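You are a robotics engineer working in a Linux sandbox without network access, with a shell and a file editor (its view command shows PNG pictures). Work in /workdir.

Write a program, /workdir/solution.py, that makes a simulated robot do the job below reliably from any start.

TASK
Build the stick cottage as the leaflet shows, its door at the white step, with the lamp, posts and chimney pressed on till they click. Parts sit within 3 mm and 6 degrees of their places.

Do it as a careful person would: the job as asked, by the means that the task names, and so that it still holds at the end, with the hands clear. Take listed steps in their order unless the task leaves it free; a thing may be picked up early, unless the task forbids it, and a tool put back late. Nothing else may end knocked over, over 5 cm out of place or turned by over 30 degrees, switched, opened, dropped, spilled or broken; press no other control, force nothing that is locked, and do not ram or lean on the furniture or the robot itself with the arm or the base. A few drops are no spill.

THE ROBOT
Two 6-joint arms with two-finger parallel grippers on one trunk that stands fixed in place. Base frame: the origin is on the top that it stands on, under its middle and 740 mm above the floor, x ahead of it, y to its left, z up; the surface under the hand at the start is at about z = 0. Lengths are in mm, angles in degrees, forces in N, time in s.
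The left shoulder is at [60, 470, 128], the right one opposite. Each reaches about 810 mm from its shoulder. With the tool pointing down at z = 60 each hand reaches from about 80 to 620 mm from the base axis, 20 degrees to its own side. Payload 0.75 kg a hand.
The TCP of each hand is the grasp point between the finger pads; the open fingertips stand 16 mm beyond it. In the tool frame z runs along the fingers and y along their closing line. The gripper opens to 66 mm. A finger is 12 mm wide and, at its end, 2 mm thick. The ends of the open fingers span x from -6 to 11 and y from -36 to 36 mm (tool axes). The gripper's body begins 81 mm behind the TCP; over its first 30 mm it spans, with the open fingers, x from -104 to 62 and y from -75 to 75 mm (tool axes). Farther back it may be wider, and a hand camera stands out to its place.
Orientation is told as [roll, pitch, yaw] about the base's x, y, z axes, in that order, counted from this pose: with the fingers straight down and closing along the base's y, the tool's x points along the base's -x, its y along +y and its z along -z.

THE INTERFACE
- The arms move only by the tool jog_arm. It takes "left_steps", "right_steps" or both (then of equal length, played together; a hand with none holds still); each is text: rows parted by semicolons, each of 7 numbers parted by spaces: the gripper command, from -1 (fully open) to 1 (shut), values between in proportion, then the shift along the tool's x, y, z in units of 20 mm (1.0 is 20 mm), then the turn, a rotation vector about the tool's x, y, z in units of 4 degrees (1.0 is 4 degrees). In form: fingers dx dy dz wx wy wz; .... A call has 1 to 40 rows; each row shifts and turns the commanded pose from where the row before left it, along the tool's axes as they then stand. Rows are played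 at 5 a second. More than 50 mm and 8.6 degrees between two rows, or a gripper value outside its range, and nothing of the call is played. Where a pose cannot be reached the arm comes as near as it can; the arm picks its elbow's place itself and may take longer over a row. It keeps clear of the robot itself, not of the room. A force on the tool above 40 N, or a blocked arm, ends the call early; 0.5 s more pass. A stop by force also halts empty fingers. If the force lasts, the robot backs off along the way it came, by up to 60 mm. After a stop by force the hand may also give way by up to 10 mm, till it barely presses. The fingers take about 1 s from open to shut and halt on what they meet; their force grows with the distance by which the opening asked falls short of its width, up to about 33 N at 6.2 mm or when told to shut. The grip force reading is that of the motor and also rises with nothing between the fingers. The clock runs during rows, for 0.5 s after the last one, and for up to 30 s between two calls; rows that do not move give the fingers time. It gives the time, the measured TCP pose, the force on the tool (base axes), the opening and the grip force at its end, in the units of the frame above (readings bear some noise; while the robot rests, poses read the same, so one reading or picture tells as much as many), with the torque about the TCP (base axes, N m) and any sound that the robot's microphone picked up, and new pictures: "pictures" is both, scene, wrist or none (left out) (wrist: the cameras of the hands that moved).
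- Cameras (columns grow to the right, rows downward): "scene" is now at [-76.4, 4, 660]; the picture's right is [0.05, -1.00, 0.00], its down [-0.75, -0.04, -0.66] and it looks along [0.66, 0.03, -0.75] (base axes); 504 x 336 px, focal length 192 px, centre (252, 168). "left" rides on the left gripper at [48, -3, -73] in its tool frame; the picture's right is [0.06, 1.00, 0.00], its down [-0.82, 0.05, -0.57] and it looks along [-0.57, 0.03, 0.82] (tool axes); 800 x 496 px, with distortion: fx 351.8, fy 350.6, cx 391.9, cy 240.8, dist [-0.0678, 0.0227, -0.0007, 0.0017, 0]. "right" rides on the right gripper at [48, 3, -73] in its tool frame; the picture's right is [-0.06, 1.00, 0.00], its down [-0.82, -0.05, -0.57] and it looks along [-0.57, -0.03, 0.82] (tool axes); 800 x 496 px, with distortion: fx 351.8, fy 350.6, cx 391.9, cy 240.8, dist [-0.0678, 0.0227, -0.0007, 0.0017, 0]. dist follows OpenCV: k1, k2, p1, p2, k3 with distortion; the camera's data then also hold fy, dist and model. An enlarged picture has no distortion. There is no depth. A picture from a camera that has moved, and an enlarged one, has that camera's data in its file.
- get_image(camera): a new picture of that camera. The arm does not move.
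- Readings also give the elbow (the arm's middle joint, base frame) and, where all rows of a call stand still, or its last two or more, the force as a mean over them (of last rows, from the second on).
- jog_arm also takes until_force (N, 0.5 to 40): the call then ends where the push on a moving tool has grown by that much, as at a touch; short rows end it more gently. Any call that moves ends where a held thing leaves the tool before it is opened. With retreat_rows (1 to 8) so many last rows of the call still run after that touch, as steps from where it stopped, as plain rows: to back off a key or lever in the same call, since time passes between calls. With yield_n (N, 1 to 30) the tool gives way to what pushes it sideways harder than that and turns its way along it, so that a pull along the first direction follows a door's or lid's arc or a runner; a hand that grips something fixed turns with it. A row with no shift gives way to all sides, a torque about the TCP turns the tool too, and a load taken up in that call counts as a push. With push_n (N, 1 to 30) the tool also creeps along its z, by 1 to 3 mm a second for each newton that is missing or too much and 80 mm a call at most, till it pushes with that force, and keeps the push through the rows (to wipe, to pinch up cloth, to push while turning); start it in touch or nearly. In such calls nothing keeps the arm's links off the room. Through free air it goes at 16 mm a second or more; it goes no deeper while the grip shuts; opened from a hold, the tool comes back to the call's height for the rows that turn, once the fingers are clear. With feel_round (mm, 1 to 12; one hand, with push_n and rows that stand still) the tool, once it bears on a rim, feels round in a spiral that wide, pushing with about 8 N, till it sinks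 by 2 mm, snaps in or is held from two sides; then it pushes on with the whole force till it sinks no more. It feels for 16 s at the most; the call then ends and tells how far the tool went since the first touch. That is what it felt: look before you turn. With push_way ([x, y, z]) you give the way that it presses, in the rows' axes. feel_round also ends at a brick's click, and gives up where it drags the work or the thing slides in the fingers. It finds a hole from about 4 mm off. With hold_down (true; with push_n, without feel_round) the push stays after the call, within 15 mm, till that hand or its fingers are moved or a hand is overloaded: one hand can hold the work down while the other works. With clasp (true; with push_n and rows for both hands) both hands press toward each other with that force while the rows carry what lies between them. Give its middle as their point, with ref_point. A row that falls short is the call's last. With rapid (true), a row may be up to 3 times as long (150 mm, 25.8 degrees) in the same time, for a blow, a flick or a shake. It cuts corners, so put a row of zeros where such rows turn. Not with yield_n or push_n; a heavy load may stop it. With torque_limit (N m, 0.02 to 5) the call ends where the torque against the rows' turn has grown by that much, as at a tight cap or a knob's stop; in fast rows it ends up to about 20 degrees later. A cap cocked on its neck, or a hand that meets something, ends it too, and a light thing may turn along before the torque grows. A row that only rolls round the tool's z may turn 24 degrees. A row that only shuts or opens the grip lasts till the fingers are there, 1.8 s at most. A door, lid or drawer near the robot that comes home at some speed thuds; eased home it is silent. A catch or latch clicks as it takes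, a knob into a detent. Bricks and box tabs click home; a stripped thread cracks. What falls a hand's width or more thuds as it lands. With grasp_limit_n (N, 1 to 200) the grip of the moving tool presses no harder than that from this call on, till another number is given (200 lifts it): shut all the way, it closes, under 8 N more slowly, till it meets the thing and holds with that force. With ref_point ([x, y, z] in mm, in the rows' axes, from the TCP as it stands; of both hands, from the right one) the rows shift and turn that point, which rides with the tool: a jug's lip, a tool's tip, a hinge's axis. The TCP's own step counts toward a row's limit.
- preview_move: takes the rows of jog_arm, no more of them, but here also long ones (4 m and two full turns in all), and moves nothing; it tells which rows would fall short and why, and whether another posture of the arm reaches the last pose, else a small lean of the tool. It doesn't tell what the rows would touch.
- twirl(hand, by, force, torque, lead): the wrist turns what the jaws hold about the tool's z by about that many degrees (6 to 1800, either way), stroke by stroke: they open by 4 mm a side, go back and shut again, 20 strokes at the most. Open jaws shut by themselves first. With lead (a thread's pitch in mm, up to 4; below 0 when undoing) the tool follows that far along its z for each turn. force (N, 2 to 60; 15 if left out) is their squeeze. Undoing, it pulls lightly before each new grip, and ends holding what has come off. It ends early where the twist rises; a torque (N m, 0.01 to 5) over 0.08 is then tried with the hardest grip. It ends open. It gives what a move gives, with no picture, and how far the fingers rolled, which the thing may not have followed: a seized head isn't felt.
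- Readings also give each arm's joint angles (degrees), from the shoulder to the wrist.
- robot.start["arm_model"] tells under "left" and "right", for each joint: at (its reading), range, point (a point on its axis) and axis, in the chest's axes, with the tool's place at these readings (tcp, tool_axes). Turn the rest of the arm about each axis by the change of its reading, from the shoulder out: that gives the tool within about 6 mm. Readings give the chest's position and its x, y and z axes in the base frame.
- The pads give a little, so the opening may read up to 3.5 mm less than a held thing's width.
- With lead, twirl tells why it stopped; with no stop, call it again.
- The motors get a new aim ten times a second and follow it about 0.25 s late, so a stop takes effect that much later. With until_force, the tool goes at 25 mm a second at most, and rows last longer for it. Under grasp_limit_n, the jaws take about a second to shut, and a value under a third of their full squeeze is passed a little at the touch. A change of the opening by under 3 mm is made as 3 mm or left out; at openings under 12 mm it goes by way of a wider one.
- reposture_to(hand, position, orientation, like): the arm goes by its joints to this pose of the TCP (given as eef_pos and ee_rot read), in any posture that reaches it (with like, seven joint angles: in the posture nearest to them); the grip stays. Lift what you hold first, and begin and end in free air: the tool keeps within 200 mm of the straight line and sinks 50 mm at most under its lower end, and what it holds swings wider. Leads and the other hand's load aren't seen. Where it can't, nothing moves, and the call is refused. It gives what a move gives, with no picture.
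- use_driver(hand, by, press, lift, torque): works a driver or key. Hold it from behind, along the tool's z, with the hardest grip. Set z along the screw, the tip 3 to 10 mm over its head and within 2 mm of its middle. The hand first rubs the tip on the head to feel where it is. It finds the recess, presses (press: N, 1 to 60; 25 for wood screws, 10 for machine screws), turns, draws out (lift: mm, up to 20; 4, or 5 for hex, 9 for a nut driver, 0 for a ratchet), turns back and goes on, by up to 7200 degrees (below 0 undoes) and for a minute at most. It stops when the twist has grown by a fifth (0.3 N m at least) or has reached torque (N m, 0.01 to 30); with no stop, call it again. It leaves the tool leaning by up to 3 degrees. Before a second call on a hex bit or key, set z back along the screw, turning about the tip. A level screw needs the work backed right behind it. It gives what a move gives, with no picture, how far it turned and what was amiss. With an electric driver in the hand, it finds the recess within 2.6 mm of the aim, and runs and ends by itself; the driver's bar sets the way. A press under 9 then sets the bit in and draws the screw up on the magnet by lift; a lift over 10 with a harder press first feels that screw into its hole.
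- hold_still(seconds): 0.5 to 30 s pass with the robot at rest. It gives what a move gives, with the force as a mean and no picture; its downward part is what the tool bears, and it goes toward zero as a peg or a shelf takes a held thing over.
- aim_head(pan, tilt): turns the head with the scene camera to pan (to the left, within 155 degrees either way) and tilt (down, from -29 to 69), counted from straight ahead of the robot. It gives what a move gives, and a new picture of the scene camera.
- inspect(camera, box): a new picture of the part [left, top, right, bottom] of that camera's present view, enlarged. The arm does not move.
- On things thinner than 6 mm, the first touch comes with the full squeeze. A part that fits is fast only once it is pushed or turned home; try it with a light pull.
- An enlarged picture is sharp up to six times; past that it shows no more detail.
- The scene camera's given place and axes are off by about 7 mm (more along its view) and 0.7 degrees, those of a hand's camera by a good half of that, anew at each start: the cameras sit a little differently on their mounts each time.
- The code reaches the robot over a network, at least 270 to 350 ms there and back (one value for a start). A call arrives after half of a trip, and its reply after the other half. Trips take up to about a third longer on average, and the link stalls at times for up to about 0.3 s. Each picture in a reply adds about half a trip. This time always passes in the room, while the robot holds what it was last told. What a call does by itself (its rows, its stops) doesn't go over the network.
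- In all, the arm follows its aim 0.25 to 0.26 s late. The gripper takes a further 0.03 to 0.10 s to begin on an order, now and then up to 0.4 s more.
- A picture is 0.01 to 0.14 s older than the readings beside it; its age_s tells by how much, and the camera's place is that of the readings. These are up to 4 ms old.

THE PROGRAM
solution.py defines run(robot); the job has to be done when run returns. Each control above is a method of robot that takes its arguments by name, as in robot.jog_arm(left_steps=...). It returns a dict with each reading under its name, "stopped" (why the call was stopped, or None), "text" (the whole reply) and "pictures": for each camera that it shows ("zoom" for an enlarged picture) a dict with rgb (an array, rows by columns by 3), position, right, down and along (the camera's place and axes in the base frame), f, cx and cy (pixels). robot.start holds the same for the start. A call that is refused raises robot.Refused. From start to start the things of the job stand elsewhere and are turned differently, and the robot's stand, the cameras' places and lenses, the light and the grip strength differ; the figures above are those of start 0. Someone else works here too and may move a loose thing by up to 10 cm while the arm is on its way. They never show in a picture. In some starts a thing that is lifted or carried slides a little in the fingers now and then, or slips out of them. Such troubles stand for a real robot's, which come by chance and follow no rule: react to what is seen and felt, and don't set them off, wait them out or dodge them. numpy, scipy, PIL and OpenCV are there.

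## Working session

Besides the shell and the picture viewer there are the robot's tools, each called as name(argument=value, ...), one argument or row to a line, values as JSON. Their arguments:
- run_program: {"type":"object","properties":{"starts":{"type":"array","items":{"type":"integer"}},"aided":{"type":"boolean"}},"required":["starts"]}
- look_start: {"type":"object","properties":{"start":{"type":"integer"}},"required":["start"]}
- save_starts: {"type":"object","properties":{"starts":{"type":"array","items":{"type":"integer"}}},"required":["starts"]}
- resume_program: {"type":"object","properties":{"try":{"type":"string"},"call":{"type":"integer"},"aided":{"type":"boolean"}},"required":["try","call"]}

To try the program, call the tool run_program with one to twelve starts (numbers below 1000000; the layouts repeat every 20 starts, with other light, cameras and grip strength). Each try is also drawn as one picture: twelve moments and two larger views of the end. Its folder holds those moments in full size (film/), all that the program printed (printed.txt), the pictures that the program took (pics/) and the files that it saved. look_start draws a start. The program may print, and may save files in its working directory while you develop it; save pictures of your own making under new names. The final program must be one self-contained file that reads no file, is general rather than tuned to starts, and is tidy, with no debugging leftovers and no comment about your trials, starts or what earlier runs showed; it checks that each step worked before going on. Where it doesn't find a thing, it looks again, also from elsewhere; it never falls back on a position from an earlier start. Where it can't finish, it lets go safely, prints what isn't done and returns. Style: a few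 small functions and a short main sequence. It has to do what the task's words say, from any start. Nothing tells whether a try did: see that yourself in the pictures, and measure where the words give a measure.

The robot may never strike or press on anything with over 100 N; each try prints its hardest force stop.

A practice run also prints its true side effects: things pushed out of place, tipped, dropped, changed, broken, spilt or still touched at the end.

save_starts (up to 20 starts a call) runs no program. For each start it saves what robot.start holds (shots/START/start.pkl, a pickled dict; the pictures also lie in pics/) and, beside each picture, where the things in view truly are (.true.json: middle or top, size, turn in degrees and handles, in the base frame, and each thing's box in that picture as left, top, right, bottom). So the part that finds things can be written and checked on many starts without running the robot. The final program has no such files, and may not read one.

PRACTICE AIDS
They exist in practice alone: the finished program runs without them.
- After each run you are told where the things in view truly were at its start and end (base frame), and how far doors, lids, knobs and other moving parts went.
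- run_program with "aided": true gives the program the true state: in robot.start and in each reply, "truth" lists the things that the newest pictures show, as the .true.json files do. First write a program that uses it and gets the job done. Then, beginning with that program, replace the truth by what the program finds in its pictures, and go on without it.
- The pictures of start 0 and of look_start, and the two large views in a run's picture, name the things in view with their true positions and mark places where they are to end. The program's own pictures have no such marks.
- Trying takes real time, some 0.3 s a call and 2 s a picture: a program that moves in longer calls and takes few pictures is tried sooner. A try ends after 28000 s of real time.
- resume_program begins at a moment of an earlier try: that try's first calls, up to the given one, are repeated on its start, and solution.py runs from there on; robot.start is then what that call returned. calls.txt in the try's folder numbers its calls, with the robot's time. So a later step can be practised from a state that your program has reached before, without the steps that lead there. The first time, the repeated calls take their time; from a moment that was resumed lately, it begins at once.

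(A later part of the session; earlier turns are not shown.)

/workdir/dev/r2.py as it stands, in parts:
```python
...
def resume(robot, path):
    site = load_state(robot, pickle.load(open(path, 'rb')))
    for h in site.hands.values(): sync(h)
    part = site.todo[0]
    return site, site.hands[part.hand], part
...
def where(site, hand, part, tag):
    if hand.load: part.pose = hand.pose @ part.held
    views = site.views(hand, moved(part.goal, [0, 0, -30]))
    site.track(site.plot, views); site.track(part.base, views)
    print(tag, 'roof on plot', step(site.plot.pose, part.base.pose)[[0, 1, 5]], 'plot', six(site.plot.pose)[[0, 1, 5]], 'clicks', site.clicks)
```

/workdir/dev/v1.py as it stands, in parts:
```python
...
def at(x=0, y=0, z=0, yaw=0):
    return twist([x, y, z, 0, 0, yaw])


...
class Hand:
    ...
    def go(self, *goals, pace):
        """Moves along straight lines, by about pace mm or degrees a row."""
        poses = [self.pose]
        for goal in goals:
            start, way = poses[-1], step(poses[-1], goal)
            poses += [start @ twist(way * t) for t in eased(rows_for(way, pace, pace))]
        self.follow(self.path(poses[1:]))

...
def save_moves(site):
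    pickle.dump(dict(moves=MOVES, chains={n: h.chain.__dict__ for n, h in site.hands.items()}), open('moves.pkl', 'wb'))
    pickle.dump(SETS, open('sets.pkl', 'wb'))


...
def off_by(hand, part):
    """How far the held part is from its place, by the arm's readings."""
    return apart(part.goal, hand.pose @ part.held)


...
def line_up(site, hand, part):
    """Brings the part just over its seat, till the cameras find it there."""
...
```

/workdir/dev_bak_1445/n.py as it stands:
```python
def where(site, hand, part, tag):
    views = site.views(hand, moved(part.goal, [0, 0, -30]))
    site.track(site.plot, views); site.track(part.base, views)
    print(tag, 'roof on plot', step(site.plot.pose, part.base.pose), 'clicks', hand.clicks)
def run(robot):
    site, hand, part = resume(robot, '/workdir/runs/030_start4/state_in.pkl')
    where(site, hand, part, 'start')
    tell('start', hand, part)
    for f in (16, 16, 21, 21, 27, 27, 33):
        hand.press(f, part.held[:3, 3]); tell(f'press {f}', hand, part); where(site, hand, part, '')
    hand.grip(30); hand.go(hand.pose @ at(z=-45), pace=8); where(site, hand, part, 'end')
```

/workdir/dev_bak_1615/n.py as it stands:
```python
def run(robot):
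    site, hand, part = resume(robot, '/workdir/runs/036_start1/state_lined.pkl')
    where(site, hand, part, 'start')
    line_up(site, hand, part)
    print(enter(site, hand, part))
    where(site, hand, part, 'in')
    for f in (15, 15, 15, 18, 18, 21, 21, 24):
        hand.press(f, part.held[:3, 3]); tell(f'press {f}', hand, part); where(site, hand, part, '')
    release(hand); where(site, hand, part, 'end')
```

```bash
cd /workdir && cat dev/r2.py dev/n.py; ls runs | tail -12; cat runs/043_start2012/printed.txt | grep -v "plot \|held change" | cut -c1-200 | head -150
```

```text
_play = Hand.play
def play(self, steps):
    for s in steps: self.cmd = self.cmd @ twist(s)
    _play(self, steps)
Hand.play = play
def slack(h): return h.slack
def sync(h): h.cmd = h.chain.forward(h.angles + slack(h) * h.heading - SAG)[0] @ inv(TIP)
def lag(h): return h.chain.solve(h.cmd @ TIP, h.angles) + SAG - h.angles
def bend(h): return np.degrees(np.degrees(h.chain.forward(h.angles)[1][:3]) / 1000 / STIFFNESS)
def tell(tag, h, part):
    print('   ', tag, 'off', off_by(h, part), 'lag', lag(h), 'F', h.reply[h.name + '_contact_force'], 'T', h.reply[h.name + '_torque'])
def resume(robot, path):
    site = load_state(robot, pickle.load(open(path, 'rb')))
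    for h in site.hands.values(): sync(h)
    part = site.todo[0]
    return site, site.hands[part.hand], part
def bear(h, force, lead=0):
    want = np.array(force) @ bend(h)
    want = want + lead * slack(h) * np.sign(np.array([0, 0, -1]) @ bend(h)) * [0, 1, 1, 0, 0, 0]
    h.drive(h.angles + np.linspace(lag(h), want, 3))
def bend(h, point=None):
    pose, slope = h.chain.forward(h.angles + h.errors[:6])
    lever = np.zeros(3) if point is None else pose[:3, :3] @ point
    J = slope[:3] + np.cross(slope[3:].T, lever).T
    return h.base[:3, :3] @ np.degrees(np.degrees(J) / 1000 / STIFFNESS)
def bear(h, force, point, rows=2):
    want = np.array(force) @ bend(h, point)
    change = want - getattr(h, 'load', np.zeros(6)); h.load = want
    h.lead = np.clip(getattr(h, 'lead', slack(h) * h.heading) + 4 * change, -slack(h), slack(h))
    h.drive(h.angles + np.linspace(lag(h), want + h.lead, rows + 1))
def from_sets(robot, start, run, name):
    st = pickle.load(open(f'/workdir/shots/{start}/start.pkl', 'rb')); s = [s for s in pickle.load(open(f"/workdir/runs/{run}/sets.pkl", "rb")) if s["name"] == name][-1]
    class Old: pass
    old = Old(); old.start = st
    scene = View(st['pictures']['scene']); board = find_board(scene); scene.pose = inv(board) @ scene.read
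    reply = robot.hold_still(seconds=0.5); hands = {}
    for n, _, pose in s['hands']:
        h = Hand(old, n, inv(board)); h.note(reply)
        for _ in range(3):
            slope = np.array([apart(h.pose, h.pose_at(h.angles, 0.01 * u)) for u in np.eye(18)]).T / 0.01
            gain = h.doubt @ slope.T @ inv(slope @ h.doubt @ slope.T + np.eye(6) * 0.01)
            h.errors = h.errors + gain @ apart(h.pose, pose)
        h.doubt = h.doubt - gain @ slope @ h.doubt + np.eye(18) * 0.01
        h.opening = 66 if h.width > 60 else round(h.width)
        hands[n] = {k: getattr(h, k) for k in ('errors', 'doubt', 'eye', 'base', 'heading', 'opening', 'snaps', 'pops', 'name')} | {'chain': h.chain.__dict__}
    scene.pose = s['views'][2]['pose']
    K = {p.name: p for p in kit()}
    parts = {n: (at(*p[:2, 3], {'plot': 19, 'roof': 94}.get(n, 19), six(p)[5]), K[n].place, None, None) for n, p in s['parts']}
    return load_state(robot, dict(parts=parts, built=s['built'] + [(name, K[name].place)], scene=pack(scene), hands=hands))
def where(site, hand, part, tag):
    if hand.load: part.pose = hand.pose @ part.held
    views = site.views(hand, moved(part.goal, [0, 0, -30]))
    site.track(site.plot, views); site.track(part.base, views)
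    print(tag, 'roof on plot', step(site.plot.pose, part.base.pose)[[0, 1, 5]], 'plot', six(site.plot.pose)[[0, 1, 5]], 'clicks', site.clicks)
def save_state(*a): pass
def keep(*a): pass
def run(robot):
    site, hand, part = resume(robot, '/workdir/runs/041_start2012/state_lined.pkl')
    where(site, hand, part, 'start')
    place = part.place
    for bias, deg in (((0, 0), .25), ((0, 0.6), .25), ((0.7, 0), .25), ((-0.7, 0), .25), ((0, -1), .25), ((0, 0), .25), ((0, 0), .35), ((0, 0.6), .35), ((0.7, 0), .35), ((-0.7, 0), .35), ((0, -1), .35), ((0, 0), .35)):
        part.place = at(*bias) @ place
        line_up(site, hand, part)
        part.place = place
        print('TRIAL', bias, deg, off_by(hand, part))
        hand.wriggle(at(z=4 - off_by(hand, part)[2]) @ hand.pose, deg)
        print('     end', off_by(hand, part), 'OK' if off_by(hand, part)[2] < 6.8 else '')
        hand.go(at(z=part.kind.depth + 14 - off_by(hand, part)[2]) @ hand.pose, pace=4)
    where(site, hand, part, 'end')
    save_moves(site)
040_start10
040_start11
040_start7
040_start8
040_start9
041_start2011
041_start2012
041_start2013
041_start2014
042_start2012
043_start2012
044_start2012
   by sight   [ 1.53  0.25 -1.82 -0.1   0.1  -1.05]
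   by reading [-0.86 -0.35  0.87  0.19  0.1  -0.45]
   by reading [ 0.57 -0.72  0.06 -0.02  0.03  0.01]
   by sight   [-0.03 -0.58  0.79  0.41  0.12  0.33]
TRIAL [ 0.04  0.38 12.21 -0.41 -0.12 -0.33] head [ 1. -1.  1.  1. -1. -1.]
    to 10.5 [ 0.03  0.17 10.51 -0.42 -0.38  0.15] joint miss [ 0.02 -0.08  0.12 -0.05 -0.06 -0.53] moved [ 0.02 -0.12  0.52 -0.03 -0.4  -0.63] [ 0. -0.  1.  0. -1. -1.]
    to 8.5 [-0.9   0.38  9.01 -0.39  0.15 -0.4 ] joint miss [-0.   -0.02 -0.06  0.19  0.19  0.15] moved [ 0.   -0.1   0.8   0.24 -0.56 -0.06] [ 0. -0.  1.  1. -1.  1.]
    to 6.5 [ 0.1   0.4   8.21 -0.32 -0.3  -0.3 ] joint miss [ 0.03 -0.14 -0.07 -0.1   0.02  0.01] moved [ 0.03 -0.26  1.24 -0.02 -1.12 -0.31] [ 0. -0.  1. -1. -1. -1.]
    to 4.5 [ 0.38  0.93  7.8   0.2  -0.06 -0.37] joint miss [-0.15 -0.26 -0.01  0.44 -0.16 -0.13] moved [-0.15 -0.42  1.74  0.55 -1.7  -0.56] [ 0.  1.  1.  1. -1. -1.]
   by sight   [ 0.39  0.01 -1.87  0.39 -0.61  1.85]
   by reading [-1.59 -1.24 -1.17  0.04  0.38 -0.1 ]
   by reading [-0.46 -0.87 -1.96 -0.46  0.58 -0.13]
   by sight   [-0.35 -0.72 -1.74 -0.25  0.62 -0.89]
TRIAL [ 0.37  0.02 14.74  0.25 -0.62  0.89] head [ 1. -1.  1.  1. -1. -1.]
    to 10.5 [-0.4  -0.59  9.74  0.06 -0.53  0.95] joint miss [ 0.04 -0.04  0.17 -0.04  0.09  0.01] moved [ 0.04 -0.14  1.15  0.02 -0.76 -0.23] [ 0. -1.  1.  1. -1. -1.]
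    to 8.5 [ 0.26  0.78  8.03  0.45 -0.72  0.87] joint miss [ 0.05 -0.08  0.29  0.05 -0.43 -0.05] moved [ 0.05 -0.22  1.72  0.14 -1.67 -0.4 ] [ 0. -0.  1.  1. -1. -1.]
    to 6.5 [-0.52 -0.6   7.64  0.06 -0.52  0.95] joint miss [ 0.05 -0.03 -0.22 -0.07  0.45  0.12] moved [ 0.05 -0.2   1.65  0.05 -1.19 -0.35] [ 0. -0.  1.  0. -0. -1.]
    to 4.5 [ 0.5   0.43  7.04  0.35 -0.81  0.83] joint miss [ 0.06 -0.05 -0.37 -0.15  0.19  0.18] moved [ 0.06 -0.25  1.94  0.   -1.84 -0.4 ] [ 0. -0.  1.  1. -1. -1.]
   by sight   [ 0.37  1.13 -3.75  0.2   0.2   0.48]
   by reading [-1.9  -1.4  -3.33 -0.29  0.39  0.06]
   by reading [-0.14  0.11 -1.73 -0.3   0.3   0.21]
   by sight   [-0.03 -0.47 -1.12  0.05  0.51 -0.66]
TRIAL [ 0.04  0.27 14.12 -0.05 -0.51  0.66] head [ 1. -1.  1.  1. -1. -1.]
    to 10.5 [-1.1   0.46 10.32 -0.05 -0.5   1.17] joint miss [ 0.05 -0.01  0.05  0.16  0.09 -0.47] moved [ 0.05 -0.1   0.89  0.21 -0.64 -0.68] [ 0. -1.  1.  0. -1. -1.]
    to 8.5 [ 0.58  0.69  7.53  0.05 -0.7   0.5 ] joint miss [ 0.04 -0.07  0.33 -0.13 -0.48  0.07] moved [ 0.04 -0.19  1.62 -0.04 -1.61 -0.25] [ 0. -0.  1. -1. -1.  1.]
    to 6.5 [-0.37 -0.15  6.93 -0.25 -0.59  0.84] joint miss [ 0.06  0.01 -0.16 -0.17  0.29 -0.05] moved [ 0.06 -0.15  1.58 -0.05 -1.23 -0.49] [ 0. -0.  1.  1.  1. -1.]
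    to 4.5 [ 0.34  0.13  3.62  0.16 -0.24  0.62] joint miss [-0.17 -0.02  0.27  0.39 -0.22 -0.18] moved [-0.17 -0.21  2.44  0.54 -2.13 -0.73] [-1. -0.  1.  1. -1. -1.]
   by sight   [-0.67  0.69 -8.81 -0.31 -0.15 -0.16]
   by reading [ 0.8  -2.63 -3.01 -0.68  0.5  -0.39]
   by reading [-0.15  0.85 -1.32 -0.57  0.68 -0.12]
   by sight   [ 0.06  1.03 -1.22 -0.38  0.55 -0.32]
   by reading [ 0.67 -0.07 -0.32 -0.39  0.28 -0.24]
   by sight   [ 0.57  0.03 -0.14 -0.22  0.25 -0.22]
TRIAL [-0.55 -0.73 13.14  0.22 -0.25  0.22] head [ 1. -1.  1.  1. -1. -1.]
    to 10.5 [-1.02 -0.89  8.75  0.11 -0.42  0.85] joint miss [ 0.03  0.    0.3   0.02 -0.14 -0.69] moved [ 0.03 -0.05  0.9   0.06 -0.67 -0.84] [ 0. -0.  1.  0. -1. -1.]
    to 8.5 [-0.11 -0.99  8.75  0.12 -0.17 -0.43] joint miss [ 0.02 -0.02 -0.04 -0.22  0.    0.72] moved [ 0.02 -0.11  1.   -0.15 -0.92  0.46] [ 0. -0.  1.  0. -1.  1.]
    to 6.5 [-0.48 -0.63  4.74  0.31 -0.34  0.5 ] joint miss [-0.03 -0.05  0.45  0.13 -0.43 -0.46] moved [-0.03 -0.17  1.94  0.23 -1.74 -0.83] [ 0. -0.  1.  1. -1. -1.]
    to 4.5 [-1.53 -1.65  5.24  0.03  0.03  0.26] joint miss [-0.02 -0.03 -0.15  0.1   0.49  0.08] moved [-0.02 -0.18  1.77  0.23 -1.21 -0.41] [ 0. -0.  0. -1. -0.  1.]
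   by sight   [  0.85   1.93 -10.04  -0.07   0.04   0.15]
   by reading [-1.37 -2.14 -1.93 -0.27 -0.05 -0.1 ]
   by reading [ 0.57 -0.67 -2.44 -0.36  0.33  0.26]
   by sight   [ 1.06 -0.75 -2.14 -0.28  0.13 -0.74]
   by reading [ 0.56 -0.04  0.47 -0.29 -0.05 -0.83]
   by sight   [ 0.18  0.03  0.2  -0.5   0.12 -0.24]
TRIAL [-0.17 -0.23 12.8   0.5  -0.12  0.24] head [ 1. -1.  1.  1. -1. -1.]
    to 10.5 [-0.01  0.21 10.6   0.6  -0.3   0.46] joint miss [ 0.02 -0.    0.01 -0.01 -0.13 -0.26] moved [ 0.02 -0.05  0.53  0.02 -0.58 -0.39] [ 0. -0.  1.  0. -1. -1.]
    to 8.5 [-0.31 -0.29  7.1   0.4  -0.11  0.35] joint miss [ 0.02  0.06  0.14 -0.01 -0.08 -0.13] moved [ 0.02 -0.03  1.11  0.05 -0.93 -0.38] [ 0. -0.  1.  0. -1.  1.]
    to 6.5 [-0.34 -1.04  6.9   0.31 -0.02  0.09] joint miss [-0.   -0.02 -0.09 -0.11  0.28  0.23] moved [-0.   -0.14  1.31 -0.01 -0.96 -0.13] [ 0. -1.  1.  0. -1.  0.]
    to 4.5 [ 0.38  0.08  3.09  0.61 -0.13  0.06] joint miss [-0.03  0.01  0.28  0.04 -0.4   0.05] moved [-0.03 -0.13  2.11  0.16 -2.03 -0.43] [ 0. -0.  1.  1. -1. -1.]
   by sight   [  1.02   0.1  -10.86  -0.38  -0.14   0.43]
   by reading [-2.21  0.07 -1.26 -0.16  0.3   0.22]
   by reading [ 0.43 -0.96 -0.96 -0.46  0.49 -0.21]
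   by reading [ 0.53 -0.12 -1.07 -0.36  0.49 -0.11]
   by sight   [ 1.09  0.01 -0.97 -0.29  0.11 -1.04]
   by reading [ 0.67 -0.21 -0.97 -0.09  0.11 -0.73]
   by sight   [ 0.44 -0.29 -1.02 -0.29  0.33 -0.47]
TRIAL [-0.43 -0.41 14.02  0.29 -0.33  0.47] head [ 1. -1.  1.  1. -1. -1.]
    to 4.5 [-0.29 -0.21  4.82  0.38 -0.59  0.98] joint miss [ 0.   -0.04  0.03  0.02 -0.08 -0.57] moved [ 0.   -0.21  2.15  0.16 -1.96 -1.09] [ 0. -1.  1.  1. -1. -1.]
   by sight   [ 1.89  0.91 -6.57  0.07 -0.17  0.01]
   by reading [-2.53 -0.1  -2.36 -0.42  0.21  0.36]
   by reading [ 0.84 -0.68 -0.87 -0.42  0.3   0.29]
   by sight   [ 1.23 -0.61 -0.85 -0.47  0.11 -0.95]
   by reading [ 1.35 -0.61 -1.75 -0.46  0.29 -0.96]
   by reading [ 0.04 -0.48 -1.26 -0.36  0.28 -0.86]
   by sight   [-0.22 -0.36 -1.1  -0.16  0.51 -0.45]
TRIAL [ 0.23  0.16 14.1   0.16 -0.51  0.45] head [ 1. -1.  1.  1. -1. -1.]
    to 4.5 [ 0.27  0.47  7.99  0.75 -0.8   0.84] joint miss [-0.08 -0.44  0.25  0.31 -0.32 -0.6 ] moved [-0.08 -0.61  2.38  0.45 -2.21 -1.13] [ 0. -1.  1.  1. -1. -1.]
   by sight   [ 0.59  0.42 -2.88 -0.33  0.32 -0.49]
   by reading [-1.55 -1.14 -1.97 -0.23  0.14 -0.16]
   by reading [-0.26 -0.69 -1.47 -0.14 -0.05 -0.14]
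   by sight   [-0.38 -0.65 -0.96  0.32  0.02 -0.57]
TRIAL [ 0.4  -0.05 13.96 -0.32 -0.02  0.57] head [ 1. -1.  1.  1. -1. -1.]
    to 4.5 [ 0.28 -0.03  7.58  0.26 -0.59  0.36] joint miss [ 0.09 -0.86  1.06 -0.15 -1.04  0.03] moved [ 0.09 -1.06  3.22 -0.02 -2.94 -0.5 ] [ 0. -1.  1.  1. -1. -1.]
   by sight   [ 0.98  2.15 -4.27  0.04 -0.02  0.29]
   by reading [-0.45 -2.68 -1.85 -0.24  0.35 -0.15]
   by reading [ 0.24  0.73 -3.06 -0.24  0.35 -0.05]
   by reading [-0.07 -0.29  0.24 -0.34  0.45 -0.12]
   by sight   [-0.11 -0.11  0.02 -0.41  0.4  -0.36]
TRIAL [ 0.12 -0.09 12.98  0.41 -0.4   0.36] head [ 1. -1.  1.  1. -1. -1.]
    to 4.5 [ 0.05  0.12  8.08  0.5  -0.58  0.59] joint miss [ 0.03 -0.04 -0.59 -0.06  0.49 -0.09] moved [ 0.03 -0.19  1.29  0.07 -1.18 -0.55] [ 0. -1.  1.  1. -1. -1.]
   by sight   [ 0.96  1.11 -4.72  0.11  0.06  0.49]
   by reading [-0.37 -1.6  -0.58 -0.38  0.06 -0.62]
   by reading [-1.74  0.15 -1.2  -0.28  0.42 -0.26]
   by reading [-0.47  0.94 -0.7  -0.08  0.24 -0.24]
   by reading [ 1.04 -0.38  0.1  -0.38  0.25 -0.05]
   by reading [ 0.46 -0.89 -1.   -0.38  0.43 -0.17]
   by sight   [ 0.75 -0.97 -0.84 -0.44  0.31 -1.03]
TRIAL [-0.73  0.27 13.84  0.44 -0.31  1.03] head [ 1. -1.  1.  1. -1. -1.]
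    to 4.5 [-1.01  0.57  8.33  0.73 -0.49  1.37] joint miss [-0.01 -0.2  -0.31  0.12  0.25 -0.3 ] moved [-0.01 -0.37  1.77  0.26 -1.6  -0.82] [ 0. -1.  1.  1. -1. -1.]
```

```bash
cd /workdir && grep -A1 "TRIAL\|roof on" runs/044_start2012/printed.txt | grep -v "^--\|plot plot\|plot roof" | cut -c1-200; sed -n 150,200p runs/043_start2012/printed.txt | grep "TRIAL\|  to " | cut -c1-200; grep -v "plot \|held change\|by reading\|by sight" runs/042_start2012/printed.txt | cut -c1-160 | head -60; ls runs/041_start2012 | grep -i chim | head -50
```

```text
start roof on plot [-0.91 -0.86 -1.05] plot [-6.68  0.77  1.6 ] clicks 5
TRIAL (0, 0) 0.25 [ 0.1   0.06 11.34 -0.71  0.07 -0.09]
     end [ 1.11  0.01  7.34 -0.14 -0.51  0.27] 
TRIAL (0, 0.6) 0.25 [ 0.01  0.6  13.14  0.26 -0.12  0.03]
     end [-0.41  0.73  8.14  0.84 -0.67  0.7 ] 
TRIAL (0.7, 0) 0.25 [ 1.15 -0.13 14.26  0.39 -0.39  1.13]
     end [ 0.12 -0.04  7.76  0.89 -0.49  1.41] 
TRIAL (-0.7, 0) 0.25 [-1.09  0.04 15.35  0.6  -0.11  0.19]
     end [-0.12 -0.47  6.86  0.88 -0.66  0.28] 
TRIAL (0, -1) 0.25 [-0.65 -0.77 14.03  0.29 -0.38  0.24]
     end [-0.51 -1.38  4.42  0.59 -0.47  0.73] OK
TRIAL (0, 0) 0.25 [ 0.5  -0.17 14.98  0.28 -0.3   0.37]
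     end [-0.21 -0.78  7.18  0.56 -0.67  0.93] 
TRIAL (0, 0) 0.35 [-0.18  0.68 15.11  0.53 -0.22  0.67]
     end [-0.39 -0.48  7.61  0.71 -0.59  1.03] 
TRIAL (0, 0.6) 0.35 [-0.44  0.77 13.69  0.14 -0.07  0.48]
     end [ 0.36 -0.33  8.5   0.42 -0.63  0.46] 
TRIAL (0.7, 0) 0.35 [ 0.22  0.48 12.97  0.38 -0.11  0.46]
     end [ 0.53 -0.34  5.78  0.65 -0.75  0.9 ] OK
TRIAL (-0.7, 0) 0.35 [-0.57 -0.26 13.92  0.6   0.15  0.24]
     end [-0.42 -1.55  6.33  0.68 -0.31  0.36] OK
TRIAL (0, -1) 0.35 [ 0.18 -1.45 12.89  0.41 -0.01  0.29]
     end [-0.98 -1.44  8.59  0.67 -0.66  0.72] 
TRIAL (0, 0) 0.35 [ 0.75 -0.53 13.86 -0.04 -0.23  0.73]
     end [-0.65 -1.99  9.07 -0.14 -0.31  1.1 ] 
end roof on plot [-1.35 -1.33 -0.07] plot [-8.41 -2.21  0.68] clicks 5
BIAS (0, 0)
  in [-0.1  -0.79  3.86 -0.05  0.23  0.58]
RESULT True
BIAS (0, 0.8)
  in [-0.31  1.24  8.15  0.84 -0.66  0.53]
  STIRRED [-1.04 -0.63  1.45  0.06 -0.18  0.84]
RESULT True
BIAS (0, -0.8)
  in [-0.45  0.64  7.92  1.23 -0.59  0.94]
  STIRRED [-0.99 -0.61  1.52  0.54 -0.3   0.97]
RESULT True
BIAS (0.8, 0)
  in [ 0.05  0.86  8.23  0.73 -0.48  1.21]
  STIRRED [-1.17 -0.1   1.35 -0.24  0.03  1.62]
RESULT True
BIAS (-0.8, 0)
  in [-1.47  1.04  8.63  0.64 -0.88  0.87]
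  STIRRED [-0.31 -0.98  1.44 -0.23 -0.36  0.88]
RESULT True
BIAS (0, -1.5)
  in [-0.37 -0.64  5.97  0.43 -0.31  0.58]
RESULT True
BIAS (0, 0)
  in [ 1.02  0.5   8.59  0.71 -0.7   0.8 ]
  STIRRED [-0.98 -1.21  1.4  -0.36 -0.26  0.76]
RESULT True
  in [-0.13  1.11  8.67  0.69 -0.34  1.44]
      !! 1079.1 None ['heard: pop'] w 17.0
  STIRRED [-0.76  0.44  1.68  0.13  0.16  1.55]
      !! 1106.5 None ['heard: snap'] w 17.0
    press 15 off [ 0.23 -0.16  0.27 -0.1  -0.1   1.58] lag [-0.14 -0.19 -0.22  0.07  0.24  0.27] F [6.4, 8.5, 2.2] T [-0.15, -0.01, 0.0]
    press 18 off [-0.39 -0.78  0.16 -0.09 -0.2   1.8 ] lag [-0.2  -0.1  -0.17  0.1   0.13  0.18] F [0.9, 1.1, 0.6] T [0.03, -0.01, 0.03]
    press 21 off [-0.09 -0.62  0.17 -0.08 -0.19  1.78] lag [-0.13 -0.17 -0.04  0.03  0.02  0.15] F [2.0, 1.3, 0.3] T [-0.01, 0.06, 0.06]
    press 24 off [ 0.01 -0.3   0.16  0.01 -0.29  1.66] lag [-0.18 -0.09 -0.21  0.1   0.28  0.02] F [0.8, 1.2, 1.2] T [0.01, 0.03, -0.01]
k045_chimney.jpg
k046_chimney.jpg
k047_chimney.jpg
k048_chimney.jpg
k049_chimney.jpg
k050_chimney.jpg
k051_chimney.jpg
k052_chimney.jpg
k053_chimney.jpg
k054_chimney.jpg
k055_chimney.jpg
k056_chimney.jpg
k057_chimney.jpg
k058_chimney.jpg
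k059_chimney.jpg
k060_chimney.jpg
k061_chimney.jpg
k062_chimney.jpg
```

```bash
cd /workdir && cat > dev/n.py <<'E'
def save_state(*a): pass
def keep(*a): pass
def run(robot):
    site, hand, part = resume(robot, '/workdir/runs/041_start2012/state_lined.pkl')
    where(site, hand, part, 'start')
    place = part.place
    for bias in ((0, 0), (0, 0.6), (0.6, 0), (-0.6, 0), (0, -0.6), (0, 0), (0.5, 0.5), (-0.5, 0.5), (0.5, -0.5), (-0.5, -0.5), (0, 0), (0, 0.6)):
        part.place = at(*bias) @ place
        line_up(site, hand, part)
        print('TRIAL', bias, off_by(hand, part))
        for i in range(14):
            hand.go(part.goal @ at(yaw=137 * i) @ at(0.3 * i ** 0.5, 0, 5, -137 * i) @ inv(part.held), pace=2.5 if i == 0 else 1)
            print('     step', i, off_by(hand, part) + np.r_[bias, 0, 0, 0, 0], hand.reply['right_contact_force'])
            if off_by(hand, part)[2] < 6.5: print('   OK', i); break
        part.place = place
        hand.go(at(z=part.kind.depth + 14 - off_by(hand, part)[2]) @ hand.pose, pace=4)
        if bias == (0, 0): where(site, hand, part, 'now')
    where(site, hand, part, 'end')
    save_moves(site)
E
./mk r2.py n.py
```

```text
(no output)
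```

resume_program(
  try="041_start2012",
  call=419,
)

```text
start 2012: the program ran to its end; ended at 1150 s after 171 calls; force stops 0; side effects: ct chimney is still touched; picture: runs/045_start2012/film.png
truly, at the start (base frame, mm): cottage plot middle [367.0, 64.0, 29.0], turned -89.0 degrees; plain wall middle [422.0, 371.0, 54.0], turned 1.0 degrees; window wall middle [306.0, 308.0, 54.0], turned 1.0 degrees; window wall middle [437.0, -249.0, 54.0], turned 1.0 degrees; door wall middle [320.0, -252.0, 54.0], turned 1.0 degrees; cottage roof middle [417.0, -129.0, 50.0], turned -89.0 degrees; battery puck lamp middle [281.0, -88.0, 32.0], turned -89.0 degrees; grooved post middle [319.0, 188.0, 59.0], turned -89.0 degrees; grooved post middle [409.0, 191.0, 59.0], turned -89.0 degrees; grooved post middle [318.0, 243.0, 59.0], turned -89.0 degrees; grooved post middle [408.0, 246.0, 59.0], turned -89.0 degrees; chimney stack middle [283.0, -173.0, 34.0], turned -89.0 degrees; blue craft board middle [367.0, 64.0, 16.0], turned -89.0 degrees; stick cottage leaflet middle [646.0, 58.0, 133.0], turned -89.0 degrees
truly, at the end (base frame, mm): cottage plot middle [360.0, 64.0, 29.0], turned -87.0 degrees; window wall middle [357.0, 109.0, 68.0], turned 2.0 degrees; window wall middle [362.0, 19.0, 68.0], turned 3.0 degrees; door wall middle [315.0, 62.0, 68.0], turned 92.0 degrees; cottage roof middle [359.0, 63.0, 125.0], turned -87.0 degrees; battery puck lamp middle [360.0, 64.0, 46.0], turned -84.0 degrees; grooved post middle [317.0, 17.0, 63.0], turned -88.0 degrees; grooved post middle [407.0, 21.0, 63.0], turned -88.0 degrees; grooved post middle [313.0, 107.0, 63.0], turned -87.0 degrees; grooved post middle [403.0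, 111.0, 63.0], turned -88.0 degrees; chimney stack middle [359.0, 31.0, 181.0], turned -86.0 degrees; blue craft board middle [367.0, 65.0, 16.0], turned -89.0 degrees; stick cottage leaflet middle [646.0, 58.0, 133.0], turned -89.0 degrees
  -0.18 -0.01 -0.21 -0.19 -0.66] 0.85 5
   by sight   [-0.09  0.34 -7.78  0.39 -0.11  0.28]
   by reading [-1.13 -1.22 -1.75 -0.3   0.18 -0.02]
   by reading [ 0.84  0.38 -0.76 -0.4   0.29  0.4 ]
     plot roof [-8.22 -0.8   1.34] 1 0.74
     held change [-0.14  0.1  -0.15 -0.1   0.15  0.43] 0.87 5
   by sight   [ 1.    0.34 -0.57 -0.28  0.12 -0.  ]
   by reading [ 0.43 -0.4  -0.36 -0.37  0.3  -0.32]
     plot roof [-8.23 -0.85  1.36] 1 0.75
     held change [ 0.06 -0.15  0.07 -0.01 -0.06 -0.18] 0.87 5
   by sight   [ 0.3  -0.25 -0.42 -0.36  0.35 -0.12]
TRIAL (-0.5, -0.5) [-0.3   0.25 13.42  0.36 -0.35  0.12]
     step 0 [-0.72  0.17  7.72  0.27 -0.17  0.21] [0.7, 1.5, 3.8]
     step 1 [ 0.01 -0.82  3.53 -0.12  0.2  -0.62] [0.6, 2.5, 3.3]
   OK 1
     plot roof [-8.31 -1.07  1.36] 1 0.76
     held change [-0.01  0.12  0.17  0.37 -0.03  0.05] 0.86 5
   by sight   [ 1.53  2.19 -6.97  0.23 -0.54  0.3 ]
   by reading [-1.33 -1.31 -2.47 -0.22  0.66 -0.2 ]
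   by reading [-0.34  0.12 -0.87 -0.23  0.49  0.21]
     plot roof [-8.33 -1.05  1.36] 1 0.75
     held change [-0.05 -0.07 -0.24 -0.44  0.01  0.48] 0.84 5
   by sight   [-0.33  0.27 -0.55  0.21  0.49 -0.27]
TRIAL (0, 0) [ 0.33 -0.27 13.55 -0.21 -0.49  0.27]
     step 0 [-0.63  0.46  8.13  0.39 -0.51  0.39] [7.9, 12.3, 3.6]
     step 1 [-0.71 -1.04  1.24 -0.44  0.79 -0.34] [-6.6, -10.2, -2.9]
   OK 1
     plot plot [-7.08 -0.05  1.39] 1 0.84
     plot roof [-8.46 -1.37  1.23] 1 0.75
now roof on plot [-1.41 -1.29 -0.16] plot [-7.08 -0.05  1.39] clicks 5
     plot roof [-8.5  -1.33  1.18] 1 0.74
     held change [ 0.11  0.4  -0.03  0.41 -0.02 -0.57] 0.85 5
   by sight   [-0.53  1.94 -8.7   0.44 -0.7   0.82]
   by reading [ 1.13 -2.26 -3.08 -0.62  0.15 -0.55]
   by reading [ 0.34  0.58  0.61 -0.61  0.42 -0.45]
     plot roof [-8.39 -1.26  1.29] 1 0.74
     held change [-0.15 -0.29  0.18  0.    0.23  0.29] 0.85 5
   by sight   [ 0.66  1.    0.42 -0.6   0.19 -0.62]
   by reading [-0.13  0.38  0.13 -0.61 -0.08 -0.64]
     plot roof [-8.45 -1.33  1.25] 1 0.75
     held change [ 0.07  0.    0.02  0.04 -0.13 -0.13] 0.87 5
   by sight   [-0.32  0.26  0.06 -0.64  0.03 -0.54]
TRIAL (0, 0.6) [ 0.32 -0.26 12.94  0.64 -0.03  0.54]
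     step 0 [ 0.49  1.16  8.04  0.54 -0.23 -0.23] [3.7, 4.0, 11.3]
     step 1 [-0.69 -0.79  1.77 -0.64  0.18 -0.27] [-6.2, -9.1, -2.7]
   OK 1
     plot plot [-7.33 -0.45  1.24] 1 0.84
     plot roof [-8.7  -1.74  1.06] 1 0.74
end roof on plot [-1.4  -1.26 -0.18] plot [-7.33 -0.45  1.24] clicks 5
```

```bash
cd /workdir; grep "TRIAL\|step\|OK\|roof on\|!!" runs/045_start2012/printed.txt | cut -c1-200
```

```text
start roof on plot [-0.91 -0.86 -1.06] plot [-6.68  0.77  1.6 ] clicks 5
TRIAL (0, 0) [ 0.21  0.1  12.57 -0.27 -0.25  0.47]
     step 0 [-0.48  0.06  7.86  0.55  0.05 -0.05] [7.2, 10.4, 4.7]
     step 1 [-0.5  -1.44  2.28 -0.73  0.33 -0.07] [-4.2, -7.8, -1.1]
   OK 1
now roof on plot [-1.42 -1.24 -0.2 ] plot [-6.67  0.73  1.61] clicks 5
TRIAL (0, 0.6) [-0.04 -0.67 12.65 -0.02 -0.28  1.05]
     step 0 [-0.2   0.52  8.36  0.49 -0.23 -0.28] [7.8, 10.7, 3.9]
     step 1 [-0.54  0.44  1.55 -0.3   0.26  0.02] [-6.6, -7.7, -1.0]
   OK 1
TRIAL (0.6, 0) [-0.02 -0.14 14.33  0.38 -0.33 -0.05]
     step 0 [-0.32 -0.11  3.83 -0.11 -0.03  0.49] [-1.1, -1.9, 0.0]
   OK 0
TRIAL (-0.6, 0) [ 0.22  0.06 13.92  0.35 -0.53  0.4 ]
     step 0 [-0.8   0.63  7.9   0.37  0.1   0.1 ] [0.7, -0.3, 4.6]
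     step 1 [-0.72  0.83  7.91  0.37 -0.08  0.02] [3.4, 2.3, 9.9]
     step 2 [-0.34 -0.96  6.92 -0.04 -0.25  0.04] [-0.6, -0.4, 1.4]
     step 3 [-0.3  -0.41  1.33 -0.33  0.04  0.07] [-5.2, -9.0, 0.2]
   OK 3
TRIAL (0, -0.6) [ 0.21 -0.17 13.9   0.26 -0.68  0.13]
     step 0 [ 0.61 -0.43  5.2  -0.01 -0.12  0.29] [0.0, 2.6, 2.5]
   OK 0
TRIAL (0, 0) [-0.83  0.8  13.33  0.39 -0.44 -0.2 ]
     step 0 [ 0.63  0.59  4.52  0.21 -0.06 -0.02] [0.5, 1.3, 3.5]
   OK 0
now roof on plot [-1.42 -1.29 -0.16] plot [-6.9   0.31  1.49] clicks 5
TRIAL (0.5, 0.5) [ 0.7  -0.47 13.8  -0.02 -0.33  0.05]
     step 0 [ 0.34  1.34  8.38  0.58 -0.36  0.08] [6.7, 7.5, 8.3]
     step 1 [-0.44 -1.2   1.9  -0.57  0.51 -0.26] [-6.2, -9.4, -2.1]
   OK 1
TRIAL (-0.5, 0.5) [-0.49  0.05 14.08  0.18  0.04  0.81]
     step 0 [-0.17  0.73  8.18  0.47 -0.35 -0.13] [8.1, 11.5, 4.3]
     step 1 [-0.29  0.26  4.29 -0.12  0.13  0.17] [0.1, 0.1, 2.4]
   OK 1
TRIAL (0.5, -0.5) [-0.44  0.01 12.86  0.59  0.02  0.52]
     step 0 [-0.04  0.43  5.77  0.5  -0.09 -0.1 ] [1.8, 1.1, 3.4]
   OK 0
TRIAL (-0.5, -0.5) [-0.3   0.25 13.42  0.36 -0.35  0.12]
     step 0 [-0.72  0.17  7.72  0.27 -0.17  0.21] [0.7, 1.5, 3.8]
     step 1 [ 0.01 -0.82  3.53 -0.12  0.2  -0.62] [0.6, 2.5, 3.3]
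   OK 1
TRIAL (0, 0) [ 0.33 -0.27 13.55 -0.21 -0.49  0.27]
     step 0 [-0.63  0.46  8.13  0.39 -0.51  0.39] [7.9, 12.3, 3.6]
     step 1 [-0.71 -1.04  1.24 -0.44  0.79 -0.34] [-6.6, -10.2, -2.9]
   OK 1
now roof on plot [-1.41 -1.29 -0.16] plot [-7.08 -0.05  1.39] clicks 5
TRIAL (0, 0.6) [ 0.32 -0.26 12.94  0.64 -0.03  0.54]
     step 0 [ 0.49  1.16  8.04  0.54 -0.23 -0.23] [3.7, 4.0, 11.3]
     step 1 [-0.69 -0.79  1.77 -0.64  0.18 -0.27] [-6.2, -9.1, -2.7]
   OK 1
end roof on plot [-1.4  -1.26 -0.18] plot [-7.33 -0.45  1.24] clicks 5
```

```bash
cd /workdir && grep -l "pop" runs/*/printed.txt; for f in $(grep -l "pop" runs/03[5-9]*/printed.txt runs/04[01]*/printed.txt); do echo "#### $f"; grep -v "plot plot\|by reading" $f | grep -B7 -A9 "pop" | cut -c1-170; done
```

```text
runs/024_start3/printed.txt
runs/025_start15/printed.txt
runs/025_start4/printed.txt
runs/026_start4/printed.txt
runs/028_start15/printed.txt
runs/028_start4/printed.txt
runs/030_start4/printed.txt
runs/031_start4/printed.txt
runs/034_start15/printed.txt
runs/035_start4/printed.txt
runs/036_start1/printed.txt
runs/036_start2/printed.txt
runs/040_start10/printed.txt
runs/041_start2011/printed.txt
runs/042_start2012/printed.txt
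#### runs/035_start4/printed.txt
 roof on plot [-1.14 -1.26 75.07  0.04 -0.02 -0.6 ] clicks 1
    press 16 off [-0.23 -0.08 -0.21 -0.92 -0.24  0.03] lag [ 0.07  0.84  0.16 -0.17  0.08  0.13] F [-4.8, -5.8, 1.2] T [0.15, -0.04, -0.04]
     plot roof [-17.95 -12.89   5.19] 1 0.78
 roof on plot [-1.14 -1.28 75.08  0.04 -0.02 -0.51] clicks 1
    press 21 off [-0.3  -0.01 -0.35 -0.84 -0.03 -0.06] lag [ 0.08  0.75  0.29 -0.22 -0.    0.04] F [-1.9, -2.5, 2.0] T [0.1, 0.07, -0.06]
     plot roof [-18.03 -12.88   5.21] 1 0.78
 roof on plot [-1.12 -1.25 75.08  0.05 -0.02 -0.48] clicks 1
      !! 792.2 None ['heard: pop'] w 17.4
    press 21 off [-0.1  -0.02 -0.42 -0.66  0.04 -0.05] lag [ 0.09  0.85  0.1  -0.24  0.2   0.18] F [1.6, 1.1, 5.0] T [-0.01, 0.04, -0.06]
     plot roof [-18.   -12.88   5.25] 1 0.78
 roof on plot [-1.05 -1.16 75.08  0.05 -0.01 -0.41] clicks 0
    press 27 off [-0.33 -0.1  -0.51 -0.57  0.04 -0.1 ] lag [ 0.01  0.89  0.06 -0.08  0.21  0.07] F [2.1, 3.4, 6.3] T [-0.14, 0.08, 0.01]
     plot roof [-18.1  -12.95   5.2 ] 1 0.78
 roof on plot [-1.09 -1.15 75.08  0.06 -0.01 -0.45] clicks 0
    press 27 off [-0.17 -0.   -0.54 -0.37  0.05 -0.08] lag [ 0.05  0.93 -0.04 -0.16  0.33  0.14] F [3.1, 3.0, 6.0] T [-0.1, 0.05, 0.0]
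     plot roof [-18.1  -13.02   5.21] 1 0.77
 roof on plot [-1.07 -1.2  75.08  0.06 -0.01 -0.45] clicks 0
      !! 806.2 stopped in row 5 (right hand): the force on the tool passed its limit at 40 N (the readings are from after the stop); the commanded pose is now the measure
    press 33 off [-0.38 -2.4  -8.28 -1.29  0.27 -0.09] lag [ 0.    0.52 -0.5   0.33  0.17  0.08] F [-2.5, -4.6, -4.8] T [0.04, -0.04, 0.0]
     plot roof [-18.46 -13.38   5.53] 1 0.62
 roof on plot [-1.45 -1.43 75.1   0.07 -0.   -0.16] clicks -1
     plot roof [-17.87 -13.52   5.46] 1 0.78
end roof on plot [-0.86 -1.62 75.11  0.07 -0.   -0.23] clicks -1
#### runs/036_start1/printed.txt
  in [ 0.01  0.27  4.88 -0.58 -0.75  0.  ]
     plot roof [-9.23  8.82  0.06] 3 0.53
     held change [-0.12 -0.03 -0.04 -0.05 -0.07  0.54] 0.6 1
  in by sight [-0.39  0.18  4.76 -0.64 -0.82  0.59]
  down [-0.39  0.18  4.76 -0.64 -0.82  0.59]
  STATE in 729.9
  press 15 [-1.05 -0.61 -0.48 -0.8  -0.33  0.45]
      !! 735.2 None ['heard: snap, pop, pop'] w 17.4
  press 18 [-0.81 -1.06 -1.52 -0.68 -0.05  0.24]
  press 21 [-0.9  -1.51 -1.44 -0.56  0.13  0.2 ]
  press 24 [-0.96 -0.65 -1.76 -0.25  0.2   0.05]
  press 27 [-1.05 -1.3  -1.98 -0.14  0.38  0.01]
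  press 27 [-1.25 -2.   -1.6  -0.32  0.59 -0.05]
     plot roof [-10.03   6.72   0.23] 3 0.57
  FINAL chimney [-0.18 -0.08  0.42  0.04  0.08 -0.82] 0.69
CLICKS 4 t 758.5
#### runs/036_start2/printed.txt
   by sight   [-2.06 -0.38  3.95 -0.32  1.1   0.07]
     held change [ 0.31 -0.07  0.52 -0.04 -0.26  0.03] 0.76 1
   by sight   [-0.1   0.22 -0.53 -0.55  0.33 -0.04]
  in [-0.65 -0.83 58.24  0.38 -0.17 -0.14]
     held change [-0.1  -0.29 -0.22 -0.18  0.21 -0.13] 0.79 1
  in by sight [ 0.33 -0.31 57.9   0.15 -0.34 -0.58]
  ends [-40.81   0.08  57.8   40.19  -0.74  58.  ]
      !! 576.3 None ['heard: pop'] w 2.7
  down [-1.09  1.99  1.83  0.63  0.06  0.5 ]
      !! 577.9 None ['heard: snap'] w 15.6
  FINAL door wall [ 0.62 -0.02 -0.46  0.1  -0.48  0.28] 0.81
===== roof lean 10 t 580.3
  seen [ 0.02 -0.82 -0.49 -0.42 -0.01  0.08] 0.9 0.0
  seen [-0.12  1.14 -0.23  0.42  0.03 -0.02] 0.92 0.0
  at grasp [ 0.3   0.14  0.47 -0.08  0.39 -0.05]
  held [ 0.26  0.92  0.68  0.57 -0.19 -0.1 ] w 5.1
     held change [-0.55  0.11 -1.21 -0.08  0.5   0.12] 0.65 1
#### runs/040_start10/printed.txt
     plot roof [-11.26   6.29   1.43] 1 0.61
     held change [-0.06 -0.02  0.02 -0.01  0.22  0.03] 0.84 1
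  in by sight [-0.48  0.22  4.68  0.59  0.05 -0.71]
  down [-0.48  0.22  4.68  0.59  0.05 -0.71]
  STATE in 680.2
  press 5 [-1.28 -1.75  2.03  0.01  0.59 -0.52]
  press 15 [-1.94 -3.43  2.06 -0.39  1.03 -0.34]
      !! 688.1 None ['heard: snap, pop'] w 16.8
  press 18 [-2.51 -4.27  0.77 -0.68  1.45 -0.15]
      !! 690.7 None ['heard: snap'] w 16.8
  press 21 [-2.93 -4.86  0.67 -0.88  1.77  0.04]
     plot roof [-13.61   1.53   0.72] 1 0.68
  FINAL chimney [-0.03  0.05  0.65  0.1  -0.14  0.77] 0.86
CLICKS 6 t 702.4
#### runs/041_start2011/printed.txt
  seen [ 0.18  0.12 -0.18  0.17 -0.02  0.  ] 0.94 0.0
  at grasp [ 1.01 -0.48  0.41 -0.25 -0.38 -0.08]
  held [ 2.08  0.4   3.37  0.56  0.02 -0.03] w 2.8
     held change [ 0.47 -0.43  0.5  -0.51 -0.51  0.04] 0.81 5
   by sight   [ 0.81  1.   -9.53 -0.06  0.28 -0.23]
     held change [-0.48  0.   -0.11  0.03  0.31 -0.07] 0.82 5
   by sight   [0.32 0.04 0.26 0.06 0.24 0.33]
      !! 615.4 None ['heard: pop'] w 2.8
  in [-1.27 -2.8  55.55 -0.38 -0.13 -0.08]
     held change [ 0.14 -0.14 -0.29 -0.03 -0.1  -0.02] 0.9 1
  in by sight [-0.33 -0.55 55.27 -0.27 -0.18 -0.91]
  ends [-41.03   0.99  55.47  39.96  -0.29  55.08]
  down [ 0.03  4.    3.9   0.63 -0.02  0.04]
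  FINAL door wall [-0.06 -0.06 -0.27 -0.07 -0.01 -0.07] 0.89
===== roof lean 25 t 626.0
  seen [-0.02 -0.19 -0.09 -0.13 -0.08 -0.03] 0.93 0.0
  seen [ 0.03  0.25 -0.04  0.16  0.04  0.11] 0.87 0.0
```

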